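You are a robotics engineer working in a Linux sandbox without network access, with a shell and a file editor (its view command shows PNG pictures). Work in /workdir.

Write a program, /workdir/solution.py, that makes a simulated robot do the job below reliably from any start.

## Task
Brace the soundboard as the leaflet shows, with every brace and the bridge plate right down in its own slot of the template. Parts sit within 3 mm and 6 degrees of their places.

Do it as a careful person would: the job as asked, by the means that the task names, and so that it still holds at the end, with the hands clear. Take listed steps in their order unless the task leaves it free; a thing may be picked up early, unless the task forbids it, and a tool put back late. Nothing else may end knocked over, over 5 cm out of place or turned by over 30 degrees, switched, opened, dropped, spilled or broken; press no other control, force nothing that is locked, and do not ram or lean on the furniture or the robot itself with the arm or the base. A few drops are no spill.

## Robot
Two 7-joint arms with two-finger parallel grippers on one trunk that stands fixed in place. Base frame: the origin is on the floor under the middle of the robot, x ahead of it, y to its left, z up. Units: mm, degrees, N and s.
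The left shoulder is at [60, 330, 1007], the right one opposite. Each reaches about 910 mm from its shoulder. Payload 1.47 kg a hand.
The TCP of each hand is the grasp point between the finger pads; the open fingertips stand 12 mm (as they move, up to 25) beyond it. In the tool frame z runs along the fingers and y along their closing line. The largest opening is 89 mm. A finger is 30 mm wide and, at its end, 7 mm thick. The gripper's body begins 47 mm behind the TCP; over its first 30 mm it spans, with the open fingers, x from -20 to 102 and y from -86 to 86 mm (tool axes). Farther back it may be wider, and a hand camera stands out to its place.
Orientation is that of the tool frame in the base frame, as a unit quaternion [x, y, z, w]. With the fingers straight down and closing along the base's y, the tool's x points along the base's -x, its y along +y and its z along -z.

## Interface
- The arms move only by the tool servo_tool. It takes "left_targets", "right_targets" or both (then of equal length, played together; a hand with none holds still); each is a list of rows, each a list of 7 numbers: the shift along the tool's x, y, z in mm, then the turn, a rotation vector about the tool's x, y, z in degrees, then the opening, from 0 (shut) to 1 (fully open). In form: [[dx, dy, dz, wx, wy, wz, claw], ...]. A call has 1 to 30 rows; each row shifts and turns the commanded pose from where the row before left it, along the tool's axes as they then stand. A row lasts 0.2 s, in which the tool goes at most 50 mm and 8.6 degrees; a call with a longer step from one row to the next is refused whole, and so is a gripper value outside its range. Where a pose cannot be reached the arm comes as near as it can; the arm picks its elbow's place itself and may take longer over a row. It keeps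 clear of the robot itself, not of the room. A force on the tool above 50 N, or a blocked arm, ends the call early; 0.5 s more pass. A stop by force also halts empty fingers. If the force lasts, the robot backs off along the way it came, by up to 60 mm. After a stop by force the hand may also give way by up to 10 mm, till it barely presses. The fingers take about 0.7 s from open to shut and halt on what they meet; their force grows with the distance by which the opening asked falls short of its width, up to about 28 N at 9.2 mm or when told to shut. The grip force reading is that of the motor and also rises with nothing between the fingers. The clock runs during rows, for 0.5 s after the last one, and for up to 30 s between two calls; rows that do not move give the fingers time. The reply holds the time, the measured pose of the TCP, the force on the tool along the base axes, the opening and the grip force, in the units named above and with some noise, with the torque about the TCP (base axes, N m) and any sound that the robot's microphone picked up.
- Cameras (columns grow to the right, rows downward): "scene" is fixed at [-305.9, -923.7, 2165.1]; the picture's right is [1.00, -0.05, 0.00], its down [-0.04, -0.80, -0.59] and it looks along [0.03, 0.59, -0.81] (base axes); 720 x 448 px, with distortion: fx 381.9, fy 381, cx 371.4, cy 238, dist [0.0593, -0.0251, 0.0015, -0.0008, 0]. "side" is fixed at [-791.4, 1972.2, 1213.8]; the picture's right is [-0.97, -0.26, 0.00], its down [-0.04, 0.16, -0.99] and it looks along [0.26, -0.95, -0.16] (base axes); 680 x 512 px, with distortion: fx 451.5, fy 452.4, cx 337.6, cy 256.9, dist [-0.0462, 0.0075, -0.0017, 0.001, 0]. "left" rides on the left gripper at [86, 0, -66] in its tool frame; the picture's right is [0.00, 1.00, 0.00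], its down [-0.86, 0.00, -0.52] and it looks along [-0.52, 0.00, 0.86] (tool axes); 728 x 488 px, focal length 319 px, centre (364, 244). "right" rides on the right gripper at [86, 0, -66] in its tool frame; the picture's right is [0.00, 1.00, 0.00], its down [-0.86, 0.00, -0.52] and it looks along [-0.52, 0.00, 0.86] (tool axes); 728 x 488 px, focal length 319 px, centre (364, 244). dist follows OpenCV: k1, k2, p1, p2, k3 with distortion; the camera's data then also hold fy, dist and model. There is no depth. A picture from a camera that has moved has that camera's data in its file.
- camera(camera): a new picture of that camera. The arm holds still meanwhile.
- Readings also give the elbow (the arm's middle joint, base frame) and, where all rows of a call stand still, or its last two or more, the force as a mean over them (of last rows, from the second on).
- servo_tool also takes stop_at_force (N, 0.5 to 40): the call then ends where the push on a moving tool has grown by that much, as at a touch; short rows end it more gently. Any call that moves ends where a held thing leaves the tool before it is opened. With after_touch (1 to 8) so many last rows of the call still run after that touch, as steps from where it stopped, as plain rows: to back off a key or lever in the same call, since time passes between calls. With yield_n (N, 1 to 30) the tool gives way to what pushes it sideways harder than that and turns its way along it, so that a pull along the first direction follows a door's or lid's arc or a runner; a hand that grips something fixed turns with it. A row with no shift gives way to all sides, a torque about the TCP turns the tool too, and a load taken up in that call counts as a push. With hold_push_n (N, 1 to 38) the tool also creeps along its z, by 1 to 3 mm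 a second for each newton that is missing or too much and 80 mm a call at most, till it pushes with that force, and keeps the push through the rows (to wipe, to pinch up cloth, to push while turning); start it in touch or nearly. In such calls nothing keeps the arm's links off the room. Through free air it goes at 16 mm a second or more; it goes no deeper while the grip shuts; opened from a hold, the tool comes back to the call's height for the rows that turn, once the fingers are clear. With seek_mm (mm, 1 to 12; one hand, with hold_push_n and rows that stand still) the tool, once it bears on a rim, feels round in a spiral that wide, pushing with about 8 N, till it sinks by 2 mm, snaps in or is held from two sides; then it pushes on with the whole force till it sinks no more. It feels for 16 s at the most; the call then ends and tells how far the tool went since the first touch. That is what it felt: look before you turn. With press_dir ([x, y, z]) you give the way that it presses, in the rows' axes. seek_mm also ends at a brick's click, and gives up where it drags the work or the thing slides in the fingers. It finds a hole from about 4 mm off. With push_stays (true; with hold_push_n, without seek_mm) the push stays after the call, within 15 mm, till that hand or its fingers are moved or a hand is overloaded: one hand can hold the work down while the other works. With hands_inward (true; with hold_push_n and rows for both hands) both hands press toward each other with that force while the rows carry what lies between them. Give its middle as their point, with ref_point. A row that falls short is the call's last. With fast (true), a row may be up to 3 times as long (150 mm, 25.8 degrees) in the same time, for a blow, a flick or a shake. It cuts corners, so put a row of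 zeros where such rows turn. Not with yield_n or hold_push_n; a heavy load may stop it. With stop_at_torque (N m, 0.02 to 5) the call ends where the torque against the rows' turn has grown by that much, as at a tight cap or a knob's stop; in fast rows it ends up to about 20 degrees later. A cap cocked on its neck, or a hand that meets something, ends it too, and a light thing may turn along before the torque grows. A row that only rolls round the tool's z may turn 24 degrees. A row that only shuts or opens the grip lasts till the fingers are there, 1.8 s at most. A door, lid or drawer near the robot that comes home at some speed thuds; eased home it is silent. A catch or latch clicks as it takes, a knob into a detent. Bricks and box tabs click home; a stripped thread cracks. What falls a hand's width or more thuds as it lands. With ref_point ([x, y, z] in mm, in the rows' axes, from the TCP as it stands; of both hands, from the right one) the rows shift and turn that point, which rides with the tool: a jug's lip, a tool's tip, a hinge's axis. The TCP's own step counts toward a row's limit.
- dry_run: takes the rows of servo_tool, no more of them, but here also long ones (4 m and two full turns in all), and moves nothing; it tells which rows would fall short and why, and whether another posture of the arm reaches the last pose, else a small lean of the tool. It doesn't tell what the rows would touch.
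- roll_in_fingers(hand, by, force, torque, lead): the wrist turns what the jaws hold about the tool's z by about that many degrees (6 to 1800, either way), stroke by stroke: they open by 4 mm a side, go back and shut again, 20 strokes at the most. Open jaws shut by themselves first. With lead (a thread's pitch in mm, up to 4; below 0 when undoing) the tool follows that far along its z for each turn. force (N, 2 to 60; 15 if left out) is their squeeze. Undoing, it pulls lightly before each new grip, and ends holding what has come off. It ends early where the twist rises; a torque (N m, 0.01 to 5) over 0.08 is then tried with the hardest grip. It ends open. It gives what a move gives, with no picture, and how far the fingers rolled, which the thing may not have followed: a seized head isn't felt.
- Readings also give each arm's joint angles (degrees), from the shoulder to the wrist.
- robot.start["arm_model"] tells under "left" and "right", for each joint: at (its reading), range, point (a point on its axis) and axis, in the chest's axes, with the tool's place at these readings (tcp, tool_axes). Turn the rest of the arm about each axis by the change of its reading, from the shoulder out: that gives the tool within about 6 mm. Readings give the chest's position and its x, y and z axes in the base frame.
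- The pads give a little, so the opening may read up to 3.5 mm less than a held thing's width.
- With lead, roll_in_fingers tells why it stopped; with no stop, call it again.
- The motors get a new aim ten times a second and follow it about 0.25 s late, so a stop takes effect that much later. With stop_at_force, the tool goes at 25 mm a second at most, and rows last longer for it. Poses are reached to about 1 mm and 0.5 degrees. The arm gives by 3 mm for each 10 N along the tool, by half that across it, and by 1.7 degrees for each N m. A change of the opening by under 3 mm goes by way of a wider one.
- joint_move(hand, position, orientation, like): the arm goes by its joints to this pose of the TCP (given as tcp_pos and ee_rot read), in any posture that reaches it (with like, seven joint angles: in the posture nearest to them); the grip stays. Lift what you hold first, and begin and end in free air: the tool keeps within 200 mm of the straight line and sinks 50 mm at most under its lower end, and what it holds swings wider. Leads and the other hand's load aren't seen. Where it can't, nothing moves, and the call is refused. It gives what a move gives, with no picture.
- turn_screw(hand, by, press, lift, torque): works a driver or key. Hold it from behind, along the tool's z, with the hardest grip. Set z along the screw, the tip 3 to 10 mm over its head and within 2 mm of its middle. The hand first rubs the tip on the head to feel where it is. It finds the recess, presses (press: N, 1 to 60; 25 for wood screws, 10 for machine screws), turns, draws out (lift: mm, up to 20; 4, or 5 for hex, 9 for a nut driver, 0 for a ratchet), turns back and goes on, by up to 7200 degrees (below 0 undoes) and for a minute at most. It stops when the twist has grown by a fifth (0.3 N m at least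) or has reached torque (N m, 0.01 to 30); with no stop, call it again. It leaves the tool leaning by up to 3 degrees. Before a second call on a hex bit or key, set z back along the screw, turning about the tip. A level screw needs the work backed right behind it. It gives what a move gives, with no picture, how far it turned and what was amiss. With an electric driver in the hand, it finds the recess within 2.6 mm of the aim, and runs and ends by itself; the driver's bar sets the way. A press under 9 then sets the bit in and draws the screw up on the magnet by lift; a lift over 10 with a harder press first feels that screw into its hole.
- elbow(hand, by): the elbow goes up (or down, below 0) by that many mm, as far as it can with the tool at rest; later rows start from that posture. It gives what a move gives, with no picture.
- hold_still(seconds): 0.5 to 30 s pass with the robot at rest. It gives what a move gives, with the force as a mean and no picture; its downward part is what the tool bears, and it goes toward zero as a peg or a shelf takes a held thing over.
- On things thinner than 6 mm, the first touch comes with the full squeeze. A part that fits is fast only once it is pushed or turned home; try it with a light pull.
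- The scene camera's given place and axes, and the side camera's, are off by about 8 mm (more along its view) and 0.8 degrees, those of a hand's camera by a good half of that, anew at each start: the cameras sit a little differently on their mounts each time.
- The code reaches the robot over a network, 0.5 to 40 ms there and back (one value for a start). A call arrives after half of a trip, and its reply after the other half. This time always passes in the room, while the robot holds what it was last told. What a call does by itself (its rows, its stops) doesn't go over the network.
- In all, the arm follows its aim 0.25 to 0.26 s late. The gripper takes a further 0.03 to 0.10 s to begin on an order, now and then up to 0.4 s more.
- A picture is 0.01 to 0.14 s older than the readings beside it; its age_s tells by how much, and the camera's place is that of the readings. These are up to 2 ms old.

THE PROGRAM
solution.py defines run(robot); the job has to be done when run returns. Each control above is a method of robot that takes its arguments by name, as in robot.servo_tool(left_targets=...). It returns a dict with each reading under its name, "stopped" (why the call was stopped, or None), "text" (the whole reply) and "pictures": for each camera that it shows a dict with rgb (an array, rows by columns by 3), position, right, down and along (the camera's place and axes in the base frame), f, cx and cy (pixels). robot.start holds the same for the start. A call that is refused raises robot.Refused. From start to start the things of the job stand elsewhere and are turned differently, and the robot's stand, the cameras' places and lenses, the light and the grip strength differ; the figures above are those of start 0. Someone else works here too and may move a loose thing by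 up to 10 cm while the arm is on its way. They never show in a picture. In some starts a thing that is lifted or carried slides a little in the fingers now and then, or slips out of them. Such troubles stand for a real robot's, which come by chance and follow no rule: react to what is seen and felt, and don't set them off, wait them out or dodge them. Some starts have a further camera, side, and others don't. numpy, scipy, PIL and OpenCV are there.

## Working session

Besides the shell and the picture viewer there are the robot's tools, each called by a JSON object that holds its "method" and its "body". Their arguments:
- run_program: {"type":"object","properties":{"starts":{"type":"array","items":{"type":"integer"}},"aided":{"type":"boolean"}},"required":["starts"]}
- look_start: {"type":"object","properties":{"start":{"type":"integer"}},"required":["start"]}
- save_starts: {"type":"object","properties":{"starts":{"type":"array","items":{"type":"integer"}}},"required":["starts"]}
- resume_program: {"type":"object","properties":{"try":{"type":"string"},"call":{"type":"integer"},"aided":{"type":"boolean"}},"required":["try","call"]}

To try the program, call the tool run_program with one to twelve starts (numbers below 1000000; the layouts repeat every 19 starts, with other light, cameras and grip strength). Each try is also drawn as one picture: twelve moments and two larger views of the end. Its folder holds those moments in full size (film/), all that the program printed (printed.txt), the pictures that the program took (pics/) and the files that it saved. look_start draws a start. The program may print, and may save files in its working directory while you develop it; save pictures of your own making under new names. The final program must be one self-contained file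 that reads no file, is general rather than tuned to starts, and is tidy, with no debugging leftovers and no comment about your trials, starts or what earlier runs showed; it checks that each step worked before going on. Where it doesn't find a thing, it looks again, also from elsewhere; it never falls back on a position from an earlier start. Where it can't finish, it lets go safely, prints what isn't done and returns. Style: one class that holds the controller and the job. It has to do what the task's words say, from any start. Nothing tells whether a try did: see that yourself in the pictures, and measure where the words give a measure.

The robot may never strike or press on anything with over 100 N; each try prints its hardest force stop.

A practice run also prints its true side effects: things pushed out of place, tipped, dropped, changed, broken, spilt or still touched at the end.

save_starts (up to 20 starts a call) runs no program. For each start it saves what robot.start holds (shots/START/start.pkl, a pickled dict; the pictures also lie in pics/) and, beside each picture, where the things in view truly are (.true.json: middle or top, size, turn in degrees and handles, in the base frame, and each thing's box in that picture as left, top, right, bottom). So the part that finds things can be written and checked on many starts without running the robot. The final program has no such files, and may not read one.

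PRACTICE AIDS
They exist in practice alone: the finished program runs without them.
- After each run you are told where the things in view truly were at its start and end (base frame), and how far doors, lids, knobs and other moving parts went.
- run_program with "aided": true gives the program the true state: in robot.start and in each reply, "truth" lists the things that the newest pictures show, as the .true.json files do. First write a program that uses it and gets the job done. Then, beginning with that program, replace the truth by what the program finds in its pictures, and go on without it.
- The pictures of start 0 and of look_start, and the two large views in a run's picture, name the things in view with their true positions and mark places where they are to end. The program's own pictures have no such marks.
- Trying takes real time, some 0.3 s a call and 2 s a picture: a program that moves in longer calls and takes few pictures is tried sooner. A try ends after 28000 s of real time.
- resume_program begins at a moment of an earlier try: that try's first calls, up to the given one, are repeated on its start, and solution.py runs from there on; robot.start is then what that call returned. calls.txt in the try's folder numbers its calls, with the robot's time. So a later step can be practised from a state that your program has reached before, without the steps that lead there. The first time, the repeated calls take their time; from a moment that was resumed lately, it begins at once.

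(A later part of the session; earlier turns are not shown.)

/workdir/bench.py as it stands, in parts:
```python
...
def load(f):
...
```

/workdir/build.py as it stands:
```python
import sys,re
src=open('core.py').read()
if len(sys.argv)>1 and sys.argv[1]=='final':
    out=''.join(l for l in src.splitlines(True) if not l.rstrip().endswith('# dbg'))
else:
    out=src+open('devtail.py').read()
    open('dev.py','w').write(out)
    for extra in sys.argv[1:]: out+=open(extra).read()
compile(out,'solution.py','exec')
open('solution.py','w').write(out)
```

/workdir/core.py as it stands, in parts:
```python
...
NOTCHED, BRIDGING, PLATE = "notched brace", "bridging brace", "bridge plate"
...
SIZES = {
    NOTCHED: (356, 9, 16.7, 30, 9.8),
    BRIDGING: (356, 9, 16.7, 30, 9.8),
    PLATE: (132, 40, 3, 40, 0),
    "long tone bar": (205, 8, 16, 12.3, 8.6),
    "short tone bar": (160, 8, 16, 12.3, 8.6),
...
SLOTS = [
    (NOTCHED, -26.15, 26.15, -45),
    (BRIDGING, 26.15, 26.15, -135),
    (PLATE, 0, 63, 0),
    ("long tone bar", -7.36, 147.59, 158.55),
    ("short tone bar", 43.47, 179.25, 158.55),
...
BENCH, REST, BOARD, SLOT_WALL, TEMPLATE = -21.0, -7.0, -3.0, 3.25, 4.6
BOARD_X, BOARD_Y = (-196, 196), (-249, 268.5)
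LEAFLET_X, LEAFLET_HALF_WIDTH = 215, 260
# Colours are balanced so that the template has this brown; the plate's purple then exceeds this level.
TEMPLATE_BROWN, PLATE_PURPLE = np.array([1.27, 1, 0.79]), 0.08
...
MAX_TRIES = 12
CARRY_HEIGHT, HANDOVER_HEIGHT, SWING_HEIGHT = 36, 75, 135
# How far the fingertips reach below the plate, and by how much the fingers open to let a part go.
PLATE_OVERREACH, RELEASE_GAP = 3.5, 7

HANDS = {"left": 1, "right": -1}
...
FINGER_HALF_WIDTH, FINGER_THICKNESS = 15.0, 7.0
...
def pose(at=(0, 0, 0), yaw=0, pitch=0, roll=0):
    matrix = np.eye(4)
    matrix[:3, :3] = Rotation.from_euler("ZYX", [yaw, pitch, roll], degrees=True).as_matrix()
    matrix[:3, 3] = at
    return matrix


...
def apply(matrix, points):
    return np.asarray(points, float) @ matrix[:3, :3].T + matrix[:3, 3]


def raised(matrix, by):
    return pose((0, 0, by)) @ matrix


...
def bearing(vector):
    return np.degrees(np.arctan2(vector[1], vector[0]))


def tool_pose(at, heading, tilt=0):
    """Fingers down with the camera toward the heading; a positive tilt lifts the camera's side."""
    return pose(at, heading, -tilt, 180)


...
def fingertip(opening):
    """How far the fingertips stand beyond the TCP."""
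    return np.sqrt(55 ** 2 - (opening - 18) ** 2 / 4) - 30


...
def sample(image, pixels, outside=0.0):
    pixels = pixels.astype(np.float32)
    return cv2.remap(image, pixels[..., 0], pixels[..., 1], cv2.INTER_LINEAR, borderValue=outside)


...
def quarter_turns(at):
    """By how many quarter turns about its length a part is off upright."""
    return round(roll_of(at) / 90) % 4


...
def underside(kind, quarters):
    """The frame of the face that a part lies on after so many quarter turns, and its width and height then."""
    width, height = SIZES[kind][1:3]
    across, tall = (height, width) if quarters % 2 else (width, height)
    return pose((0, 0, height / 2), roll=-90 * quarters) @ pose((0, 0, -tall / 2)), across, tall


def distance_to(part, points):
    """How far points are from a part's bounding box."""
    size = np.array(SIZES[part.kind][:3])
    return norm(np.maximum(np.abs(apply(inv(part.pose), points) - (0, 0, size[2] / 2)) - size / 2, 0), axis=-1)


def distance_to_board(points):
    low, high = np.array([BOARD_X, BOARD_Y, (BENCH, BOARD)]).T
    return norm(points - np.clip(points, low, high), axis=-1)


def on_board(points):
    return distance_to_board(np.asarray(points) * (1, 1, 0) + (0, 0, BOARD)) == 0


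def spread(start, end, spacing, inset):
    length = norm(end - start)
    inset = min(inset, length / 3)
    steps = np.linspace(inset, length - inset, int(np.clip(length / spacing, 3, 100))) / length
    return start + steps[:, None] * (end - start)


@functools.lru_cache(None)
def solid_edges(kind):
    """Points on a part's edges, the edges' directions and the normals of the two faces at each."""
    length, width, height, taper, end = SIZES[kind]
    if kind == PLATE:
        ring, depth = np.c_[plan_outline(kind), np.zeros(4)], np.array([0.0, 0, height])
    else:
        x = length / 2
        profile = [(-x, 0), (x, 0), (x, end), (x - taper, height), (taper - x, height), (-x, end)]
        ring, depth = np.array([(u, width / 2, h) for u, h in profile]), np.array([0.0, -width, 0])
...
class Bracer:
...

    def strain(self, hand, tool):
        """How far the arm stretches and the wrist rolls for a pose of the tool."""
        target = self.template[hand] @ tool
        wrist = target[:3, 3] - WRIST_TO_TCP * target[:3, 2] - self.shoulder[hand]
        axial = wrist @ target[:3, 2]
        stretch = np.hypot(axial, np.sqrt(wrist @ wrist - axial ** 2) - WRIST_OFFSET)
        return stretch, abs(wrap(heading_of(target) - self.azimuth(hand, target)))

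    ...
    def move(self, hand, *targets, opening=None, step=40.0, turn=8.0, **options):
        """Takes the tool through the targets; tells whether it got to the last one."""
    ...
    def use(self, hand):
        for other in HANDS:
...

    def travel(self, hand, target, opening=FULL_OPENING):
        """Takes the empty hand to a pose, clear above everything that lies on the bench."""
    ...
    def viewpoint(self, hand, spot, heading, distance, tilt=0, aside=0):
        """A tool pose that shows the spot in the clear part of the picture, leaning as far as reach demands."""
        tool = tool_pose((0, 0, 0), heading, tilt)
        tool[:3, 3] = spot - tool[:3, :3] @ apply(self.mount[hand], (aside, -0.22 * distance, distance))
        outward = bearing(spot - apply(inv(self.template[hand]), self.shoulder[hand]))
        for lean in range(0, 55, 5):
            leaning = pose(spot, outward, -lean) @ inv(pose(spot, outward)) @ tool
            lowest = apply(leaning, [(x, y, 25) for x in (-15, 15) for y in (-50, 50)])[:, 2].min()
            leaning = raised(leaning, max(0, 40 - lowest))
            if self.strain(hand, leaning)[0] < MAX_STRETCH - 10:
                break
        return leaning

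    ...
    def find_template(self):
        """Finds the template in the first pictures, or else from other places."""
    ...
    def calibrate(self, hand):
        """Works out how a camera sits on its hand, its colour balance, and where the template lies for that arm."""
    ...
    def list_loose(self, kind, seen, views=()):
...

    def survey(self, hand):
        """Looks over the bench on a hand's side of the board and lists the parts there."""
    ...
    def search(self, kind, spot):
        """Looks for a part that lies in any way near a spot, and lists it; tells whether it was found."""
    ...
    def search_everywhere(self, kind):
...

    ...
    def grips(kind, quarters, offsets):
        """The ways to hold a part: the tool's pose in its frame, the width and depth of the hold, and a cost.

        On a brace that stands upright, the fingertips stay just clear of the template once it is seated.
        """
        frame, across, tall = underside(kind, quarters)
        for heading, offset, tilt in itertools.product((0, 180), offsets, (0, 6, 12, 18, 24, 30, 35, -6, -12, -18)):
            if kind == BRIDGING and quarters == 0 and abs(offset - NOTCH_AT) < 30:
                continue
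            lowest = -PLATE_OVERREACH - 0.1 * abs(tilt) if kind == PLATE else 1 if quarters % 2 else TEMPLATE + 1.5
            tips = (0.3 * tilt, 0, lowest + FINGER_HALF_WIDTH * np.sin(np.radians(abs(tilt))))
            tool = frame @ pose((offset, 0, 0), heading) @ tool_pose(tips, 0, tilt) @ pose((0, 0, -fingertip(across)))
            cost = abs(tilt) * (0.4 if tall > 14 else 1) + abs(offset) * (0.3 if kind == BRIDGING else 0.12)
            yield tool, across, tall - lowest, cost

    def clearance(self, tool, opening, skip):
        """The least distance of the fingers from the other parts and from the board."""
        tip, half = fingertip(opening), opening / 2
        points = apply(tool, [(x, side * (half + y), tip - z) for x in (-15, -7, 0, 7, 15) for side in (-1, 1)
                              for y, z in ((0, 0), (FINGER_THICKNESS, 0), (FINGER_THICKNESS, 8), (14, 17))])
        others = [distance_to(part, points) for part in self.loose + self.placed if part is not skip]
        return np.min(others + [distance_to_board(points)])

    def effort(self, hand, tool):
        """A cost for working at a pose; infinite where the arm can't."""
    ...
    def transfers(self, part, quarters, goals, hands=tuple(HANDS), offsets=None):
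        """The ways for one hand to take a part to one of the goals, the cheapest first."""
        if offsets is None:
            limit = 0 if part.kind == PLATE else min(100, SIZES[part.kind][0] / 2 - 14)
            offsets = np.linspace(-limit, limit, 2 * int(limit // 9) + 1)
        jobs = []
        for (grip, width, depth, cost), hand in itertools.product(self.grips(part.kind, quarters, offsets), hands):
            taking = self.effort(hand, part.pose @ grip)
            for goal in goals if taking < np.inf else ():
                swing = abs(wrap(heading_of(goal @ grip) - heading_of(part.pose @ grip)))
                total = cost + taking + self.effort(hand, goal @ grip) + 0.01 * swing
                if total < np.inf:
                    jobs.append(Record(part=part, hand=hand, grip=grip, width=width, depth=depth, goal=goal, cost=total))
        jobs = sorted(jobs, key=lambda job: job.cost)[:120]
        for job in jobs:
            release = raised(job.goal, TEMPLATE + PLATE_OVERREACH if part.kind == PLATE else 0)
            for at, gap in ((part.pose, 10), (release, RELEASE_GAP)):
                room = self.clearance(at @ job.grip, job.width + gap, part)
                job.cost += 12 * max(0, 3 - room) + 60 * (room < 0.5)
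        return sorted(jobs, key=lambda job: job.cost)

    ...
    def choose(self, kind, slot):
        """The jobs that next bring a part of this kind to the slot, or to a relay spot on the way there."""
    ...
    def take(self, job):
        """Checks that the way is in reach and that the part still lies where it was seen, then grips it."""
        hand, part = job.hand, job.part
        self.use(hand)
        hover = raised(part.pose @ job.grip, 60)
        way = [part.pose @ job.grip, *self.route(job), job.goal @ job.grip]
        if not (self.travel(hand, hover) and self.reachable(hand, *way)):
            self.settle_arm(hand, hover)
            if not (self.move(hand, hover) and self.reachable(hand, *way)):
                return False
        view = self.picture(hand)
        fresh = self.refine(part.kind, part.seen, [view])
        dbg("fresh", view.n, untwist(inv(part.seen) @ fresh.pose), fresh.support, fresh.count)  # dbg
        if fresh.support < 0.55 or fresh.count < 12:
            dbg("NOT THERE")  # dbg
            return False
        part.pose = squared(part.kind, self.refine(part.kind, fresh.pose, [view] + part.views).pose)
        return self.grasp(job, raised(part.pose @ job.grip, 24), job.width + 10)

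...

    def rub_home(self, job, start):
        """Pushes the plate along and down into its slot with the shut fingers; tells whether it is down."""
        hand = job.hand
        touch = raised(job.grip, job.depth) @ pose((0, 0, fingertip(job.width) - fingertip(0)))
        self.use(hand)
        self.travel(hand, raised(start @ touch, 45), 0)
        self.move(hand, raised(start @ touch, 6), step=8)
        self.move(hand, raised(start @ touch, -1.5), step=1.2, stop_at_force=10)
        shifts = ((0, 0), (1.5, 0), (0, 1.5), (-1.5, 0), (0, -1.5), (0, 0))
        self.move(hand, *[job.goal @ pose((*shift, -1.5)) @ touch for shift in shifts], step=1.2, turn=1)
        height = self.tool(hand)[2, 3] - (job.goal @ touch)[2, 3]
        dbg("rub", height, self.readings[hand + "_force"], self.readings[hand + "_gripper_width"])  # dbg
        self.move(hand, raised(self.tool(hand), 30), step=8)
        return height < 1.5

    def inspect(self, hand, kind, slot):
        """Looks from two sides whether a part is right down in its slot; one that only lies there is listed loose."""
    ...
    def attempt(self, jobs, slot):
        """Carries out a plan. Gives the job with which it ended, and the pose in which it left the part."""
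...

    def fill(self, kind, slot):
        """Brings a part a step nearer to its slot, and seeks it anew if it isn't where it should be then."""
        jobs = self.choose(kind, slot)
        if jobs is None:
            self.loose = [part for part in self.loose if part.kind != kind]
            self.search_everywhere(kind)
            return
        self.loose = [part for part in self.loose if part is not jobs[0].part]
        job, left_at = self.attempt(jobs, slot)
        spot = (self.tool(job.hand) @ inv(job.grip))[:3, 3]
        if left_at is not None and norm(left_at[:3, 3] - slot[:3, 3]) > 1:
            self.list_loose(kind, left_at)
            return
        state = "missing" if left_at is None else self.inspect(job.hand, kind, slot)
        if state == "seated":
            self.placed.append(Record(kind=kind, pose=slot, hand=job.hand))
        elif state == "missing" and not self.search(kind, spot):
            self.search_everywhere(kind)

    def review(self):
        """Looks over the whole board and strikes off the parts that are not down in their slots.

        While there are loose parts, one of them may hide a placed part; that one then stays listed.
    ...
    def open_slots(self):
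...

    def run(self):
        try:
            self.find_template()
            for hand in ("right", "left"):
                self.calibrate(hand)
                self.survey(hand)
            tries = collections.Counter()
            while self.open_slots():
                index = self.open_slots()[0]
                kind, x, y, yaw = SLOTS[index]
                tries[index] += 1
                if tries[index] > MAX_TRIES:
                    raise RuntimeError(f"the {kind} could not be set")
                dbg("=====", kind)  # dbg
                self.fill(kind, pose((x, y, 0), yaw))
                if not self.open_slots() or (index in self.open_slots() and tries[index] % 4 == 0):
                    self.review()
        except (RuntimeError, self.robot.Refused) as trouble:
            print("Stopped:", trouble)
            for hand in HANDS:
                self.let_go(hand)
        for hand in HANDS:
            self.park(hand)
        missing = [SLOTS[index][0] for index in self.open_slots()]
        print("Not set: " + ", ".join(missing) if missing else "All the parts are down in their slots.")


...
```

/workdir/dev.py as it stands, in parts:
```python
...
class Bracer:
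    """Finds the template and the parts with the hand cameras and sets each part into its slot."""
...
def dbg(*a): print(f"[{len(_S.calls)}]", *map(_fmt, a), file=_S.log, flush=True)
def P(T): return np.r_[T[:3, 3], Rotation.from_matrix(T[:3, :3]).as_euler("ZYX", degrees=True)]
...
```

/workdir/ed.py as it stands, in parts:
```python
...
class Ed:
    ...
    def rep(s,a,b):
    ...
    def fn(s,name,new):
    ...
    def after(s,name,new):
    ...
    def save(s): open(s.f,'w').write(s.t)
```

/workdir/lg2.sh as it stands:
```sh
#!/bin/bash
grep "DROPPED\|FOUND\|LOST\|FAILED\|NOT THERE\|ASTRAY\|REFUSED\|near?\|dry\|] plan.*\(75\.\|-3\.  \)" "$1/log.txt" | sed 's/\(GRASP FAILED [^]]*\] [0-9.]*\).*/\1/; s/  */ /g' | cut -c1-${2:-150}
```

View /workdir/v/a.png

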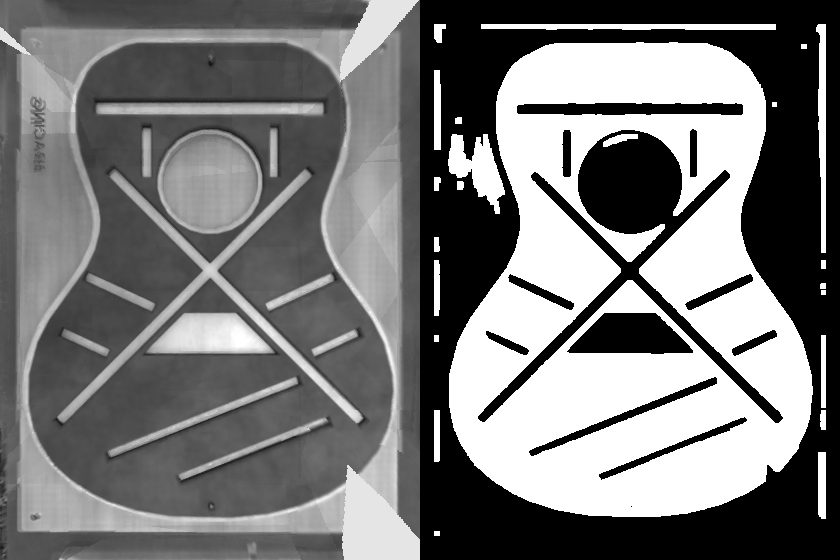

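```bash
cd /workdir && cp core.py core_v4.py && cat > e10.py <<'E'
from ed import Ed
e=Ed()
e.rep('''LEAFLET_X, LEAFLET_HALF_WIDTH = 215, 260
''','''HALF_OUTLINE = np.array([(79, -227), (117, -206), (134, -172), (134, -138), (111, -65), (110, -39), (124, -1),
                         (161, 49), (181, 103), (180, 145), (156, 195), (112, 225), (73, 240), (30, 246)])
SOUNDHOLE_Y, SOUNDHOLE_RADIUS = -88, 52
LEAFLET_X, LEAFLET_HALF_WIDTH = 215, 260
''')
e.fn('distance_to_board','''
def distance_to_board(points):
    points, (low, high) = np.asarray(points)[..., :2], np.array([BOARD_X, BOARD_Y]).T
    return norm(points - np.clip(points, low, high), axis=-1)
''')
e.fn('on_board','''
def on_board(points):
    return distance_to_board(points) == 0


@functools.lru_cache(None)
def template_distances():
    """The distance from the template in a plan with 1 mm to the pixel and the origin at 300, 300."""
    free = np.ones((601, 601), np.uint8)
    cv2.fillPoly(free, [np.int32(np.r_[HALF_OUTLINE, HALF_OUTLINE[::-1] * (-1, 1)] + 300)], 0)
    cv2.circle(free, (300, 300 + SOUNDHOLE_Y), SOUNDHOLE_RADIUS, 1, -1)
    return cv2.distanceTransform(free, cv2.DIST_L2, 5)


def distance_to_steps(points):
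    """How far points are from the edge of the board or the template that rises above them."""
    template = sample(template_distances(), points[None, :, :2] + 300, np.inf)[0]
    return np.select([points[:, 2] < BOARD - 1.5, points[:, 2] < TEMPLATE - 1.5],
                     [distance_to_board(points), template], np.inf)
'''.replace('+ 300, np.inf)','+ 300, 100)'))
e.after('fingertip','''
def tips_at(height, tilt, opening):
    """The tool's pose with the lowest edge of the fingertips at a height over the origin."""
    middle = (0.3 * tilt, 0, height + FINGER_HALF_WIDTH * np.sin(np.radians(abs(tilt))))
    return tool_pose(middle, 0, tilt) @ pose((0, 0, -fingertip(opening)))
''')
e.rep('''            tips = (0.3 * tilt, 0, lowest + FINGER_HALF_WIDTH * np.sin(np.radians(abs(tilt))))
            tool = frame @ pose((offset, 0, 0), heading) @ tool_pose(tips, 0, tilt) @ pose((0, 0, -fingertip(across)))
''','''            tool = frame @ pose((offset, 0, 0), heading) @ tips_at(lowest, tilt, across)
''')
e.fn('clearance','''
    def room(self, points, skip):
        """How far points are from the other parts and from the steps of the board."""
        others = [distance_to(part, points) for part in self.loose + self.placed if part is not skip]
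        return np.min(others + [distance_to_steps(points)], 0)

    def crowding(self, tool, opening, skip):
        """A cost for how near the fingers come to other things."""
        tip, half = fingertip(opening), opening / 2
        points = apply(tool, [(x, side * (half + y), tip - z) for x in (-15, -7, 0, 7, 15) for side in (-1, 1)
                              for y, z in ((0, 0), (FINGER_THICKNESS, 0), (FINGER_THICKNESS, 8), (14, 17))])
        room = self.room(points, skip).min()
        return 12 * max(0, 3 - room) + 60 * (room < 0.5)
''')
e.rep('''            release = raised(job.goal, TEMPLATE + PLATE_OVERREACH if part.kind == PLATE else 0)
            for at, gap in ((part.pose, 10), (release, RELEASE_GAP)):
                room = self.clearance(at @ job.grip, job.width + gap, part)
                job.cost += 12 * max(0, 3 - room) + 60 * (room < 0.5)
''','''            lifts = job.depth - SIZES[PLATE][2] + np.array([0, TEMPLATE]) if part.kind == PLATE else (0, 0)
            for at, lift, gap in zip((part.pose, job.goal), lifts, (GRASP_GAP, RELEASE_GAP)):
                job.cost += self.crowding(raised(at @ job.grip, lift), job.width + gap, part)
''')
e.rep('''# How far the fingertips reach below the plate, and by how much the fingers open to let a part go.
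PLATE_OVERREACH, RELEASE_GAP = 3.5, 7
''','''# How far the fingertips reach below the plate, and how much wider than a part they open to take it and to let it go.
PLATE_OVERREACH, GRASP_GAP, RELEASE_GAP = 3.5, 10, 7
''')
e.rep("raised(part.pose @ job.grip, 24), job.width + 10)","raised(part.pose @ job.grip, 24), job.width + GRASP_GAP)")
e.rep('''    def strain(self, hand, tool):''','''    def outward(self, hand, spot):
        return bearing(spot - apply(inv(self.template[hand]), self.shoulder[hand]))

    def strain(self, hand, tool):''')
e.rep('''        outward = bearing(spot - apply(inv(self.template[hand]), self.shoulder[hand]))
''','''        outward = self.outward(hand, spot)
''')
e.after('choose','''
    def awkwardness(self, part):
        """A cost for picking a part up where it lies."""
        jobs = self.transfers(part, quarter_turns(part.pose), [part.pose])
        return jobs[0].cost if jobs else 300

    def touches(self, part):
        """The ways to put the shut fingertips on a part's top."""
        frame, across, tall = underside(part.kind, quarter_turns(part.pose))
        along = bearing(part.pose[:2, 0])
        for hand, aside in itertools.product(HANDS, (0, -0.3, 0.3)):
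            spot = apply(part.pose @ frame, (0, aside * across, tall))
            outward = self.outward(hand, spot)
            for heading, tilt in ((along, 0), (along + 180, 0), (outward, 15), (outward, 30)):
                tool = pose(spot, heading) @ tips_at(0, tilt, 0)
                cost = self.effort(hand, tool) + self.crowding(tool, 0, part) + tilt + 10 * abs(aside)
                yield Record(hand=hand, tool=tool, cost=cost)

    def slides(self, part, touch):
        """The ways to drag a part over its support, each with a cost for the way and for picking it up after."""
        body, centre = apply(part.pose, solid_edges(part.kind)[0]), pose(part.pose[:3, 3])
        body[:, 2] = np.maximum(body[:, 2], body[:, 2].min() + 2.5)
        turns = (0, -40, 40) if SIZES[part.kind][0] < 100 else (0,)
        for direction, distance, turn in itertools.product(range(0, 360, 30), (20, 45, 80), turns):
            shift = apply(pose(yaw=direction), (distance, 0, 0))
            motions = [centre @ pose(share * shift, share * turn) @ inv(centre)
                       for share in np.linspace(0, 1, distance // 5 + 1)[1:]]
            hits = sum((self.room(apply(motion, body), part) < 0.2).sum() for motion in motions)
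            cost = 2 * hits + 0.15 * (distance + abs(turn)) + self.effort(touch.hand, motions[-1] @ touch.tool)
            if cost < 100:
                moved = Record(kind=part.kind, pose=motions[-1] @ part.pose)
                yield Record(motion=motions[-1], cost=cost + self.awkwardness(moved))
''')
e.fn('rub_home','''
    def touch_down(self, hand, touch, depth, force):
        """Lowers the shut fingertips onto a part, by at most the depth beyond where they should meet it."""
        self.use(hand)
        self.travel(hand, raised(touch, 45), 0)
        self.move(hand, raised(touch, 6), step=8, stop_at_force=15)
        self.move(hand, raised(touch, -depth), step=1.2, stop_at_force=force)

    def rub_home(self, job, start):
        """Pushes the plate along and down into its slot with the shut fingers; tells whether it is down."""
        hand = job.hand
        touch = raised(job.grip, job.depth) @ pose((0, 0, fingertip(job.width) - fingertip(0)))
        self.touch_down(hand, start @ touch, 1.5, 10)
        shifts = ((0, 0), (1.5, 0), (0, 1.5), (-1.5, 0), (0, -1.5), (0, 0))
        self.move(hand, *[job.goal @ pose((*shift, -1.5)) @ touch for shift in shifts], step=1.2, turn=1)
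        height = self.tool(hand)[2, 3] - (job.goal @ touch)[2, 3]
        dbg("rub", height, self.readings[hand + "_force"], self.readings[hand + "_gripper_width"])  # dbg
        self.move(hand, raised(self.tool(hand), 30), step=8)
        return height < 1.5

    def drag_clear(self, part, needed):
        """Drags a part that is hard to get at to a better place nearby; gives that place, or None if it stays."""
        others = [(hand, at) for hand, at in self.failed if distance_to(part, at[:3, 3]) > 30]
        bearable = np.inf if needed else self.awkwardness(part) + 30 * (len(self.failed) - len(others)) - 45
        touch = min(self.touches(part), key=lambda way: way.cost)
        if bearable < 0 or touch.cost == np.inf:
            return None
        slide = min(self.slides(part, touch), key=lambda way: way.cost, default=None)
        if slide is None or slide.cost > bearable:
            dbg("NO DRAG", bearable, slide and slide.cost)  # dbg
            return None
        dbg("DRAG", part.kind, touch.hand, "bearable", bearable, "touch", touch.cost, "slide", slide.cost, P(part.pose), "to", P(slide.motion @ part.pose))  # dbg
        self.failed = others
        self.touch_down(touch.hand, touch.tool, 10, 4)
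        pressed = raised(self.tool(touch.hand), -3)
        self.move(touch.hand, pressed, slide.motion @ pressed, step=4, turn=3, stop_at_force=20)
        self.move(touch.hand, raised(self.tool(touch.hand), 30), step=8)
        return (slide.motion @ part.pose)[:3, 3]
''')
e.fn('fill','''
    def fill(self, kind, slot):
        """Brings a part a step nearer to its slot, and seeks it anew if it isn't where it should be then."""
        jobs = self.choose(kind, slot)
        part = jobs[0].part if jobs else next((part for part in self.loose if part.kind == kind), None)
        self.loose = [other for other in self.loose if other is not part]
        elsewhere = part is not None and norm((part.pose - slot)[:2, 3]) > 8
        spot = self.drag_clear(part, not jobs) if elsewhere else None
        if jobs and spot is None:
            job, left_at = self.attempt(jobs, slot)
            spot = (self.tool(job.hand) @ inv(job.grip))[:3, 3]
            if left_at is not None and norm((left_at - slot)[:3, 3]) > 1:
                self.list_loose(kind, left_at)
                return
            state = "missing" if left_at is None else self.inspect(job.hand, kind, slot)
            if state == "seated":
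                self.placed.append(Record(kind=kind, pose=slot, hand=job.hand))
            if state != "missing":
                return
        if spot is None or not self.search(kind, spot):
            self.search_everywhere(kind)
''')
e.rep('''    def run(self):
        try:
            self.find_template()
            for hand in ("right", "left"):
                self.calibrate(hand)
                self.survey(hand)
            tries = collections.Counter()
            while self.open_slots():
                index = self.open_slots()[0]
                kind, x, y, yaw = SLOTS[index]
                tries[index] += 1
                if tries[index] > MAX_TRIES:
                    raise RuntimeError(f"the {kind} could not be set")
                dbg("=====", kind)  # dbg
                self.fill(kind, pose((x, y, 0), yaw))
                if not self.open_slots() or (index in self.open_slots() and tries[index] % 4 == 0):
                    self.review()
''','''    def fill_slots(self):
        """Works on the first open slot till a look over the whole board shows none."""
        tries = collections.Counter()
        while self.open_slots():
            index = self.open_slots()[0]
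            kind, x, y, yaw = SLOTS[index]
            tries[index] += 1
            if tries[index] > MAX_TRIES:
                raise RuntimeError(f"the {kind} could not be set")
            dbg("=====", kind)  # dbg
            self.fill(kind, pose((x, y, 0), yaw))
            if not self.open_slots() or (index in self.open_slots() and tries[index] % 4 == 0):
                self.review()

    def run(self):
        try:
            self.find_template()
            for hand in ("right", "left"):
                self.calibrate(hand)
                self.survey(hand)
            self.fill_slots()
''')
e.save()
E
python3 e10.py && python3 build.py && cat plan_test.py && sed -i 's/grep "DROPPED/grep "DRAG\\|DROPPED/' lg2.sh
```

```text
import sys,json,pickle,io,contextlib,time,numpy as np
import dev; from dev import *
dev.dbg=lambda *a:None
cross={0:(666,70),1:(616,26),2:(672,-30),3:(622,14),4:(620,-30),5:(682,-76),6:(664,-28),7:(616,76),8:(564,-124),9:(662,26),10:(674,-76),11:(668,-28),12:(674,-132),13:(420,-74),14:(666,-76),15:(678,-86),16:(616,20),17:(616,-128),18:(620,-88)}
class R: pass
def setup(s):
    r=R(); r.start=pickle.load(open(f'shots/{s}/start.pkl','rb')); b=Bracer(r)
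    x,y=cross[s]; T=pose((round((x-20)/50)*50+20,round((y-20)/50)*50+20,761)); b.template={h:T for h in HANDS}
    seen={}
    for cam in ('scene','left','right','side'):
        try: th=json.load(open(f'shots/{s}/pics/000_{cam}.true.json'))['things']
        except FileNotFoundError: continue
        for t in th:
            if t['name'] in SIZES: seen[tuple(t['centre'])]=t
    for t in seen.values():
        k=t['name']; c=apply(inv(T),t['centre']); c[2]=REST if k==PLATE else BENCH
        b.list_loose(k,pose(c,t['yaw']+(90 if k==PLATE else 0)))
    return b
if __name__=='__main__':
  rng=np.random.default_rng(int(sys.argv[3])); shift=float(sys.argv[4])
  for s in range(int(sys.argv[1]),19,int(sys.argv[2])):
    b=setup(s); out=[]; t0=time.time()
    for p in b.loose:
        a=rng.uniform(0,2*np.pi); d=np.array([np.cos(a),np.sin(a),0])*shift
        q=pose(d)@p.pose
        if shift and distance_to_board(apply(q,[(SIZES[p.kind][0]*u,0,10) for u in (-.5,0,.5)])).min()>25: p.pose=q
    for kind,x,y,yaw in SLOTS:
        slot=pose((x,y,0),yaw); w=''
        for _ in range(3):
            jobs=b.choose(kind,slot)
            if jobs is None: w+='NONE'+str([np.round(p.pose[:2,3]+b.template['left'][:2,3]).tolist() for p in b.loose if p.kind==kind]); break
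            j=jobs[0]; b.loose=[p for p in b.loose if p is not j.part]; w+=f'{j.hand[0]}{j.cost:.0f}'
            if norm(j.goal[:3,3]-slot[:3,3])<1: break
            b.list_loose(kind,j.goal); w+='>'
        b.placed.append(Record(kind=kind,pose=slot)); out.append(w)
    print(s,b.template['left'][:2,3],' '.join(out),f'{time.time()-t0:.0f}s',flush=True)
```

```bash
cd /workdir && python3 - <<'E'
from ed import Ed
e=Ed('plan_test.py')
e.rep("w+=f'{j.hand[0]}{j.cost:.0f}'","w+=f'{j.hand[0]}{j.cost:.0f}'; a=b.awkwardness(j.part); w+=f'!{a:.0f}'*int(a>30)")
e.rep("SIZES[p.kind][0]*u,0,10)","SIZES[p.kind][0]*u,0,10)")
e.save()
E
(timeout 280 python3 plan_test.py 0 2 0 0 > b0.txt 2>&1 & timeout 280 python3 plan_test.py 1 2 0 0 > b1.txt 2>&1; wait); sort -n b0.txt b1.txt
cat > t13.py <<'E'
import sys,glob,pickle,time,dev; from dev import *
for f in sorted(glob.glob('states/*.pkl')):
    b=Bracer.__new__(Bracer); b.__dict__.update(pickle.load(open(f,'rb'))); b.move=b.touch_down=lambda *a,**k:None
    t0=time.time(); part=b.loose.pop(); print(f,len(b.failed),'awk',b.awkwardness(part)); b.drag_clear(part,'1011' in f); print(f'{time.time()-t0:.0f}s')
E
python3 t13.py
```

```text
0 [670.  70.] l0 r32 r26 l0 l1 l10 r0 l7 l26 r0 r16 r1 8s
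1 [620.  20.] l0 r23 r6 l0 l1 l13 r0 l7 r0>l5 r0 r1 r1 15s
2 [670. -30.] l0 r17 r8 l0 l0 r15 r0 l17 r0>l11 r0 r8 r6 14s
3 [620.  20.] l0 r23 r6 l3 l1 l5 r0 l7 l28 r0 r1 r1 8s
4 [620. -30.] l19 r13 r0 l0 l0 r9 r0 l14 r22 r0 r1 r1 13s
5 [670. -80.] l17 r13 r3 l0 l3 r13 r0 r23 r28 r0 r6 r7 11s
6 [670. -30.] l0 r17 r12 l0 l1 r15 r0 l17 r1>l11 r0 r8 r6 14s
7 [620.  70.] l0 l29 r14 l0 l0 r25 r0 l2 l14 r0 r2 r8 12s
8 [ 570. -130.] l0 r10 r0 l0 l0 r0 r0 r2 r2 r0 r1 r1 14s
9 [670.  20.] l1 r0>r21 r17 l0 l1 r27 r0 l12 r0>l10 r0 r11 r1 20s
10 [670. -80.] l3 r13 r2 l0 l2 r12 r0 l38 r28 r0 r4 r6 11s
11 [670. -30.] l0 r19 r8 l1 l0 r25 r0 l17 r0>l11 r0 r8 r8 17s
12 [ 670. -130.] l5 r9 r12 l0 l4 r7 r0 r12 r16 r0 r1 r14 11s
13 [420. -80.] l0 r27 r0 l3 l0 r10 r22 l0 r0 r0 r1 r10 14s
14 [670. -80.] l3 r13 r2 l0 l2 r10 r1 l31 r28 r0 r3 r1 14s
15 [670. -80.] l24 r13 r2 l0 l3 r11 r0 r19 r28 r0 r4 r5 8s
16 [620.  20.] l0 r23 r6 l0 l1 r18 r0 l7 r1>l5 r0 r1 r1 16s
17 [ 620. -130.] l2 r9 r0 l0 l0 r2 r0 l34 r9 r0 r1 r1 10s
18 [620. -80.] l0 r11 r0 l0 l0 r4 r0 r16 r12 r0 r1 r3 7s
states/012_start1011_727.pkl 6 awk 43.66254019163893
[0] DRAG stub brace right bearable inf touch 15.00 slide 32.98 [137.2  -69.23   0.12 124.05   0.02  90.  ] to [147.2  -86.55   0.12 164.05   0.02  90.  ]
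5s
states/012_start1016_133.pkl 1 awk 133.54727979684196
[0] DRAG notched brace left bearable 118.55 touch 15.00 slide 3.00 [  1.72 283.31 -20.3    0.82   0.07   0.  ] to [ 19.04 293.31 -20.3    0.82   0.07   0.  ]
15s
states/012_start1017_183.pkl 1 awk 192.0
[0] DRAG bridge plate right bearable 147.00 touch 0.00 slide 3.00 [ -34.18 -274.53  -20.     -0.92    0.47    4.84] to [ -51.5  -284.53  -20.     -0.92    0.47    4.84]
2s
states/012_start1019_126.pkl 0 awk 192.0
[0] DRAG bridge plate right bearable 147.00 touch 0.00 slide 3.00 [  53.02 -309.17  -20.29   -8.81   -0.33    0.16] to [  63.02 -291.85  -20.29   -8.81   -0.33    0.16]
1s
```

```bash
cd /workdir && cat > e11.py <<'E'
from ed import Ed
e=Ed()
e.rep('''        frame, across, tall = underside(part.kind, quarter_turns(part.pose))
        along = bearing(part.pose[:2, 0])
        for hand, aside in itertools.product(HANDS, (0, -0.3, 0.3)):
            spot = apply(part.pose @ frame, (0, aside * across, tall))
''','''        frame, _, tall = underside(part.kind, quarter_turns(part.pose))
        along = bearing(part.pose[:2, 0])
        for hand, aside in itertools.product(HANDS, (0, -5, 5)):
            spot = apply(part.pose @ frame, (0, aside, tall))
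''')
e.rep("self.crowding(tool, 0, part) + tilt + 10 * abs(aside)","self.crowding(raised(tool, -2.5), 0, part) + tilt + abs(aside)")
e.rep('''                moved = Record(kind=part.kind, pose=motions[-1] @ part.pose)
                yield Record(motion=motions[-1], cost=cost + self.awkwardness(moved))
''','''                ends = [Record(kind=part.kind, pose=motions[index] @ part.pose) for index in (-2, -1)]
                yield Record(motion=motions[-1], cost=cost + np.mean([self.awkwardness(end) for end in ends]))
''')
e.save()
E
python3 e11.py; python3 build.py
(MAXC=7 timeout 1500 python3 harvest.py runs/010_start1 runs/010_start9 runs/010_start12 runs/010_start16 runs/010_start17 > b0.txt 2>&1 &  MAXC=7 timeout 1500 python3 harvest.py runs/012_start14 runs/012_start1009 runs/012_start1001 runs/012_start1011 runs/010_start13 > b1.txt 2>&1; wait); cat b0.txt b1.txt; ls cases | wc -l
```

```text
Traceback (most recent call last):
  File "/workdir/harvest.py", line 32, in <module>
    try: m.Bracer(Fake(d,m)).run()
         ~~~~~~~~~~~~~~~~~~~~~~~^^
  File "/workdir/runs/010_start1/solution.py", line 1146, in run
    self.fill(kind, pose((x, y, 0), yaw))
    ~~~~~~~~~^^^^^^^^^^^^^^^^^^^^^^^^^^^^
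  File "/workdir/runs/010_start1/solution.py", line 1112, in fill
    elif state == "missing" and not self.search(kind, spot):
                                    ~~~~~~~~~~~^^^^^^^^^^^^
  File "/workdir/harvest.py", line 23, in search
    i0=self.robot.i; st=dict(kind=kind,spot=np.array(spot),template=dict(self.template),mount=dict(self.mount),gains=dict(self.gains),
                                                                                                                          ^^^^^^^^^^
AttributeError: 'Bracer' object has no attribute 'gains'. Did you mean: 'grips'?
runs/012_start14 7
runs/012_start1009 7
runs/012_start1001 7
runs/012_start1011 7
Traceback (most recent call last):
  File "/workdir/harvest.py", line 32, in <module>
    try: m.Bracer(Fake(d,m)).run()
         ~~~~~~~~~~~~~~~~~~~~~~~^^
  File "/workdir/runs/010_start13/solution.py", line 1146, in run
    self.fill(kind, pose((x, y, 0), yaw))
    ~~~~~~~~~^^^^^^^^^^^^^^^^^^^^^^^^^^^^
  File "/workdir/runs/010_start13/solution.py", line 1112, in fill
    elif state == "missing" and not self.search(kind, spot):
                                    ~~~~~~~~~~~^^^^^^^^^^^^
  File "/workdir/harvest.py", line 23, in search
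    i0=self.robot.i; st=dict(kind=kind,spot=np.array(spot),template=dict(self.template),mount=dict(self.mount),gains=dict(self.gains),
                                                                                                                          ^^^^^^^^^^
AttributeError: 'Bracer' object has no attribute 'gains'. Did you mean: 'grips'?
82
```

```bash
cd /workdir && for s in 14 1009 1001; do echo "=== $s"; ./lg2.sh runs/012_start$s 125 | grep -v "plan\|LOST" | sed 's/centre.*\] \([01]\.[0-9]* [0-9]*\) .*/\1/'; done
```

```text
=== 14
[128] DROPPED bridge plate roll 0 [-17.87 -87.99 48.99 2.46 -0. -0.02]
[140] FOUND bridge plate [-23.42 -89.81 5.71 10.13 9.09 16.57] 0.92 380
[148] GRASP FAILED [-0.8 -1.77 -4.52 -0.05 0.17 0.16] 50.70
[161] FOUND bridge plate [-29.16 -75.61 7.7 4.05 11.6 19.25] 0.93 383
[169] GRASP FAILED [-0.61 -1.76 -4.55 0. 0.12 0.2 ] 49.90
[182] FOUND bridge plate [-34.46 -62.23 11.4 -5.14 14.08 13.88] 0.91 376
[218] DROPPED long tone bar roll 0 [-116.24 527.87 49.58 145.79 0.23 -0.15]
[230] FOUND long tone bar [-114.57 521.98 -19.64 146.3 0.07 1.79] 0.90 522
[261] DROPPED short tone bar roll 35 [-10.99 286.35 57.3 -14.16 0.17 34.87]
[273] FOUND short tone bar [ -8.54 313.23 -15.45 166.49 -0.08 92.74] 0.92 412
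[358] DROPPED wide brace roll 0 [-38.62 311.78 50.86 7.02 -0.05 -0.18]
[370] FOUND wide brace [-40.62 307.78 -19.81 7.59 0.01 -0.19] 0.95 610
[402] DROPPED stub brace roll 0 [-138.06 -72.23 52.34 -51.9 0.04 0.04]
[414] FOUND stub brace [-139.5 -70.56 0.5 109.16 0.16 -90.25] 0.99 159
[421] GRASP FAILED [ 0.17 2.97 -6.29 -0.88 0.14 -0.07] 26.40
[434] FOUND stub brace [-139.84 -70.95 0.35 108.95 0.15 -90.22] 0.99 159
[441] ASTRAY [-1.22 -3.94 -6.11 0.88 -0.05 -0.03] [] [45.5, 23.8, -29.7, 121.2, 27.5, 40.5, 67.6]
[441] GRASP FAILED [-1.22 -3.94 -6.11 0.88 -0.05 -0.03] 26.30
[442] ASTRAY [ 0.87 3.95 6.55 -0.68 -0.06 -0.11] [] [46.1, 21.9, -30.7, 121.4, 25.2, 43.4, 69.1]
[455] FOUND stub brace [-139.59 -70.74 0.82 109.02 -0.09 -90.48] 1.00 160
[565] DROPPED stub brace roll 35 [ 82.35 -135.21 58.06 -84.25 -0.03 35.09]
[577] FOUND stub brace [ 79.76 -140.53 14.73 98.44 13.4 90.54] 0.94 150
[631] DROPPED stub brace roll 0 [ -50.19 -242.75 50.93 -135.28 -0.03 0.07]
[644] FOUND stub brace [ -37.43 -323.85 -15.67 167.77 0.2 92.69] 0.93 151
=== 1009
[140] DROPPED long tone bar roll -35 [-80.4 371.97 57.87 175.86 0.07 34.98]
[152] FOUND long tone bar [-79.02 370.43 -16.08 -0.01 0.03 -94.05] 0.94 535
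[160] GRASP FAILED [ 0.35 -0.39 -7.19 -0.26 -0.01 0.04] 25.80
[173] FOUND long tone bar [-78.9 370.74 -15.68 -0.09 0.35 -91.38] 0.99 565
[261] DROPPED finger brace roll 35 [-149.78 -185.1 54.96 -168.48 -0.21 -34.78]
[275] FOUND finger brace [-160.17 -216.15 -0.32 163.47 0.23 90.19] 0.98 216
[282] ASTRAY [ 1.06 -4.18 -6.16 0.67 0.29 -0.44] [] [37.7, 20.7, -27.2, 125.7, 16.4, 36.1, 14.7]
[282] GRASP FAILED [ 1.06 -4.18 -6.16 0.67 0.29 -0.44] 26.70
[283] ASTRAY [-0.82 3.77 5.93 -0.45 -0.24 0.12] [] [38.6, 18.8, -28.8, 125.9, 13.7, 38.6, 16.8]
[296] FOUND finger brace [-160.12 -215.9 0.2 163.52 0.13 88.64] 1.00 219
[304] GRASP FAILED [ 0.12 1.63 -6.87 -0.27 0.01 -0.22] 25.60
[317] FOUND finger brace [-160.31 -216.06 0.32 163.48 0.15 89.27] 1.00 219
[378] DROPPED stub brace roll 35 [-115.34 -209.51 57.48 -37.11 0.16 34.91]
[390] FOUND stub brace [-118.52 -223.7 -0.09 164.67 -0.1 -90.13] 0.97 155
[397] GRASP FAILED [-0.01 -2.22 -7.28 0.28 0.34 0.07] 25.60
[410] FOUND stub brace [-118.56 -223.54 0.22 164.53 -0.46 -89.91] 0.96 154
[418] GRASP FAILED [ 1.21 0.82 -0.6 0.5 0.01 -0. ] 25.80
[432] FOUND stub brace [-111.61 -227.49 2.26 177.82 2.26 -89.1 ] 0.86 138
[440] GRASP FAILED [ 0.56 -0.11 -4.82 0.06 0.08 -0.12] 26.00
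[453] FOUND stub brace [-109.12 -238.79 0.1 164.79 0.2 -88.18] 1.00 160
[485] near? [-0.64 -0.22 0.54 0. -0.82 -0.08] 1.00 270
[506] near? [ 0.09 -0.36 1.01 0. -0.78 -0.08] 1.00 267
[537] DROPPED stub brace roll 42 [-106.21 -227.4 60.61 164.65 0.27 -131.79]
[549] FOUND stub brace [ -98.55 -223.55 4.11 142.7 -0.74 -102.37] 0.94 151
[557] GRASP FAILED [ 0.45 0.77 -6.95 0. 0.07 0.03] 25.90
[571] FOUND stub brace [ -99.83 -225.55 3.83 145.41 0.55 -101.88] 0.95 152
[579] GRASP FAILED [ 0.18 -0.91 -5.27 -0.1 -0.06 0.07] 25.90
[592] FOUND stub brace [-102.96 -228.68 -0.06 146.72 0.52 -88.83] 0.99 158
[608] REFUSED 67, in call
[617] ASTRAY [-133.44 -24.33 -11.26 -0.29 -0.06 19.76] ['right hand out of reach, approached as far as the arm can: row 13 (r
=== 1001
[75] DROPPED notched brace roll 0 [ -9.26 171.4 51.26 -20.33 -0.12 0.08]
[87] NOT FOUND notched brace [ -9.26 171.4 51.26]
[126] NOT FOUND notched brace (-80, 0)
[138] NOT FOUND notched brace (80, 0)
[151] NOT FOUND notched brace (-80, -330)
[164] NOT FOUND notched brace (80, -330)
[177] NOT FOUND notched brace (-80, 350)
[190] NOT FOUND notched brace (80, 350)
[203] NOT FOUND notched brace (-80, -170)
[216] NOT FOUND notched brace (80, -170)
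[229] FOUND notched brace [-10.61 169.97 4.62 -20.89 -0.22 -0.29] 0.94 885
[308] DROPPED long tone bar roll 0 [-30.17 509.24 53.22 12.46 0.17 -0.18]
[320] FOUND long tone bar [-30.7 504.94 -20.77 11.58 -0.11 -1.15] 0.92 523
[352] DROPPED short tone bar roll 35 [ 60.24 278.4 56.08 158.67 -0.07 -34.85]
[364] FOUND short tone bar [ 61.12 302.48 -16.24 3.29 -0.09 -93.75] 0.89 398
[372] ASTRAY [ 1.53 -2. -6.6 0.5 0.11 0.03] [] [40.9, 58.0, 24.1, 65.4, -23.1, 60.5, 62.5]
[372] GRASP FAILED [ 1.53 -2. -6.6 0.5 0.11 0.03] 25.70
[386] FOUND short tone bar [ 60.74 302.77 -16.76 3.35 -0.03 -92.25] 0.95 426
[439] DROPPED finger brace roll -35 [ -7.06 -217.02 57.1 -7.78 -3.9 -31.81]
[451] FOUND finger brace [ -4.26 -332.79 -16.21 25.18 -0.18 -95.91] 0.96 144
[560] near? [-7.05 0.07 1.94 0. 7.84 1.25] 0.73 48
[572] FOUND stub brace [136.41 67.73 2.81 156.7 6.74 -0.11] 0.87 139
[607] DROPPED stub brace roll 0 [ 26.24 -191.79 49.99 10.45 -0.21 -0.22]
[619] FOUND stub brace [ 25.31 -190.76 4.72 6.31 -0.05 0.57] 0.93 156
[666] NOT THERE
[679] FOUND stub brace [ -54.42 -358.81 -20.31 164.19 -0.07 0.51] 0.94 171
```

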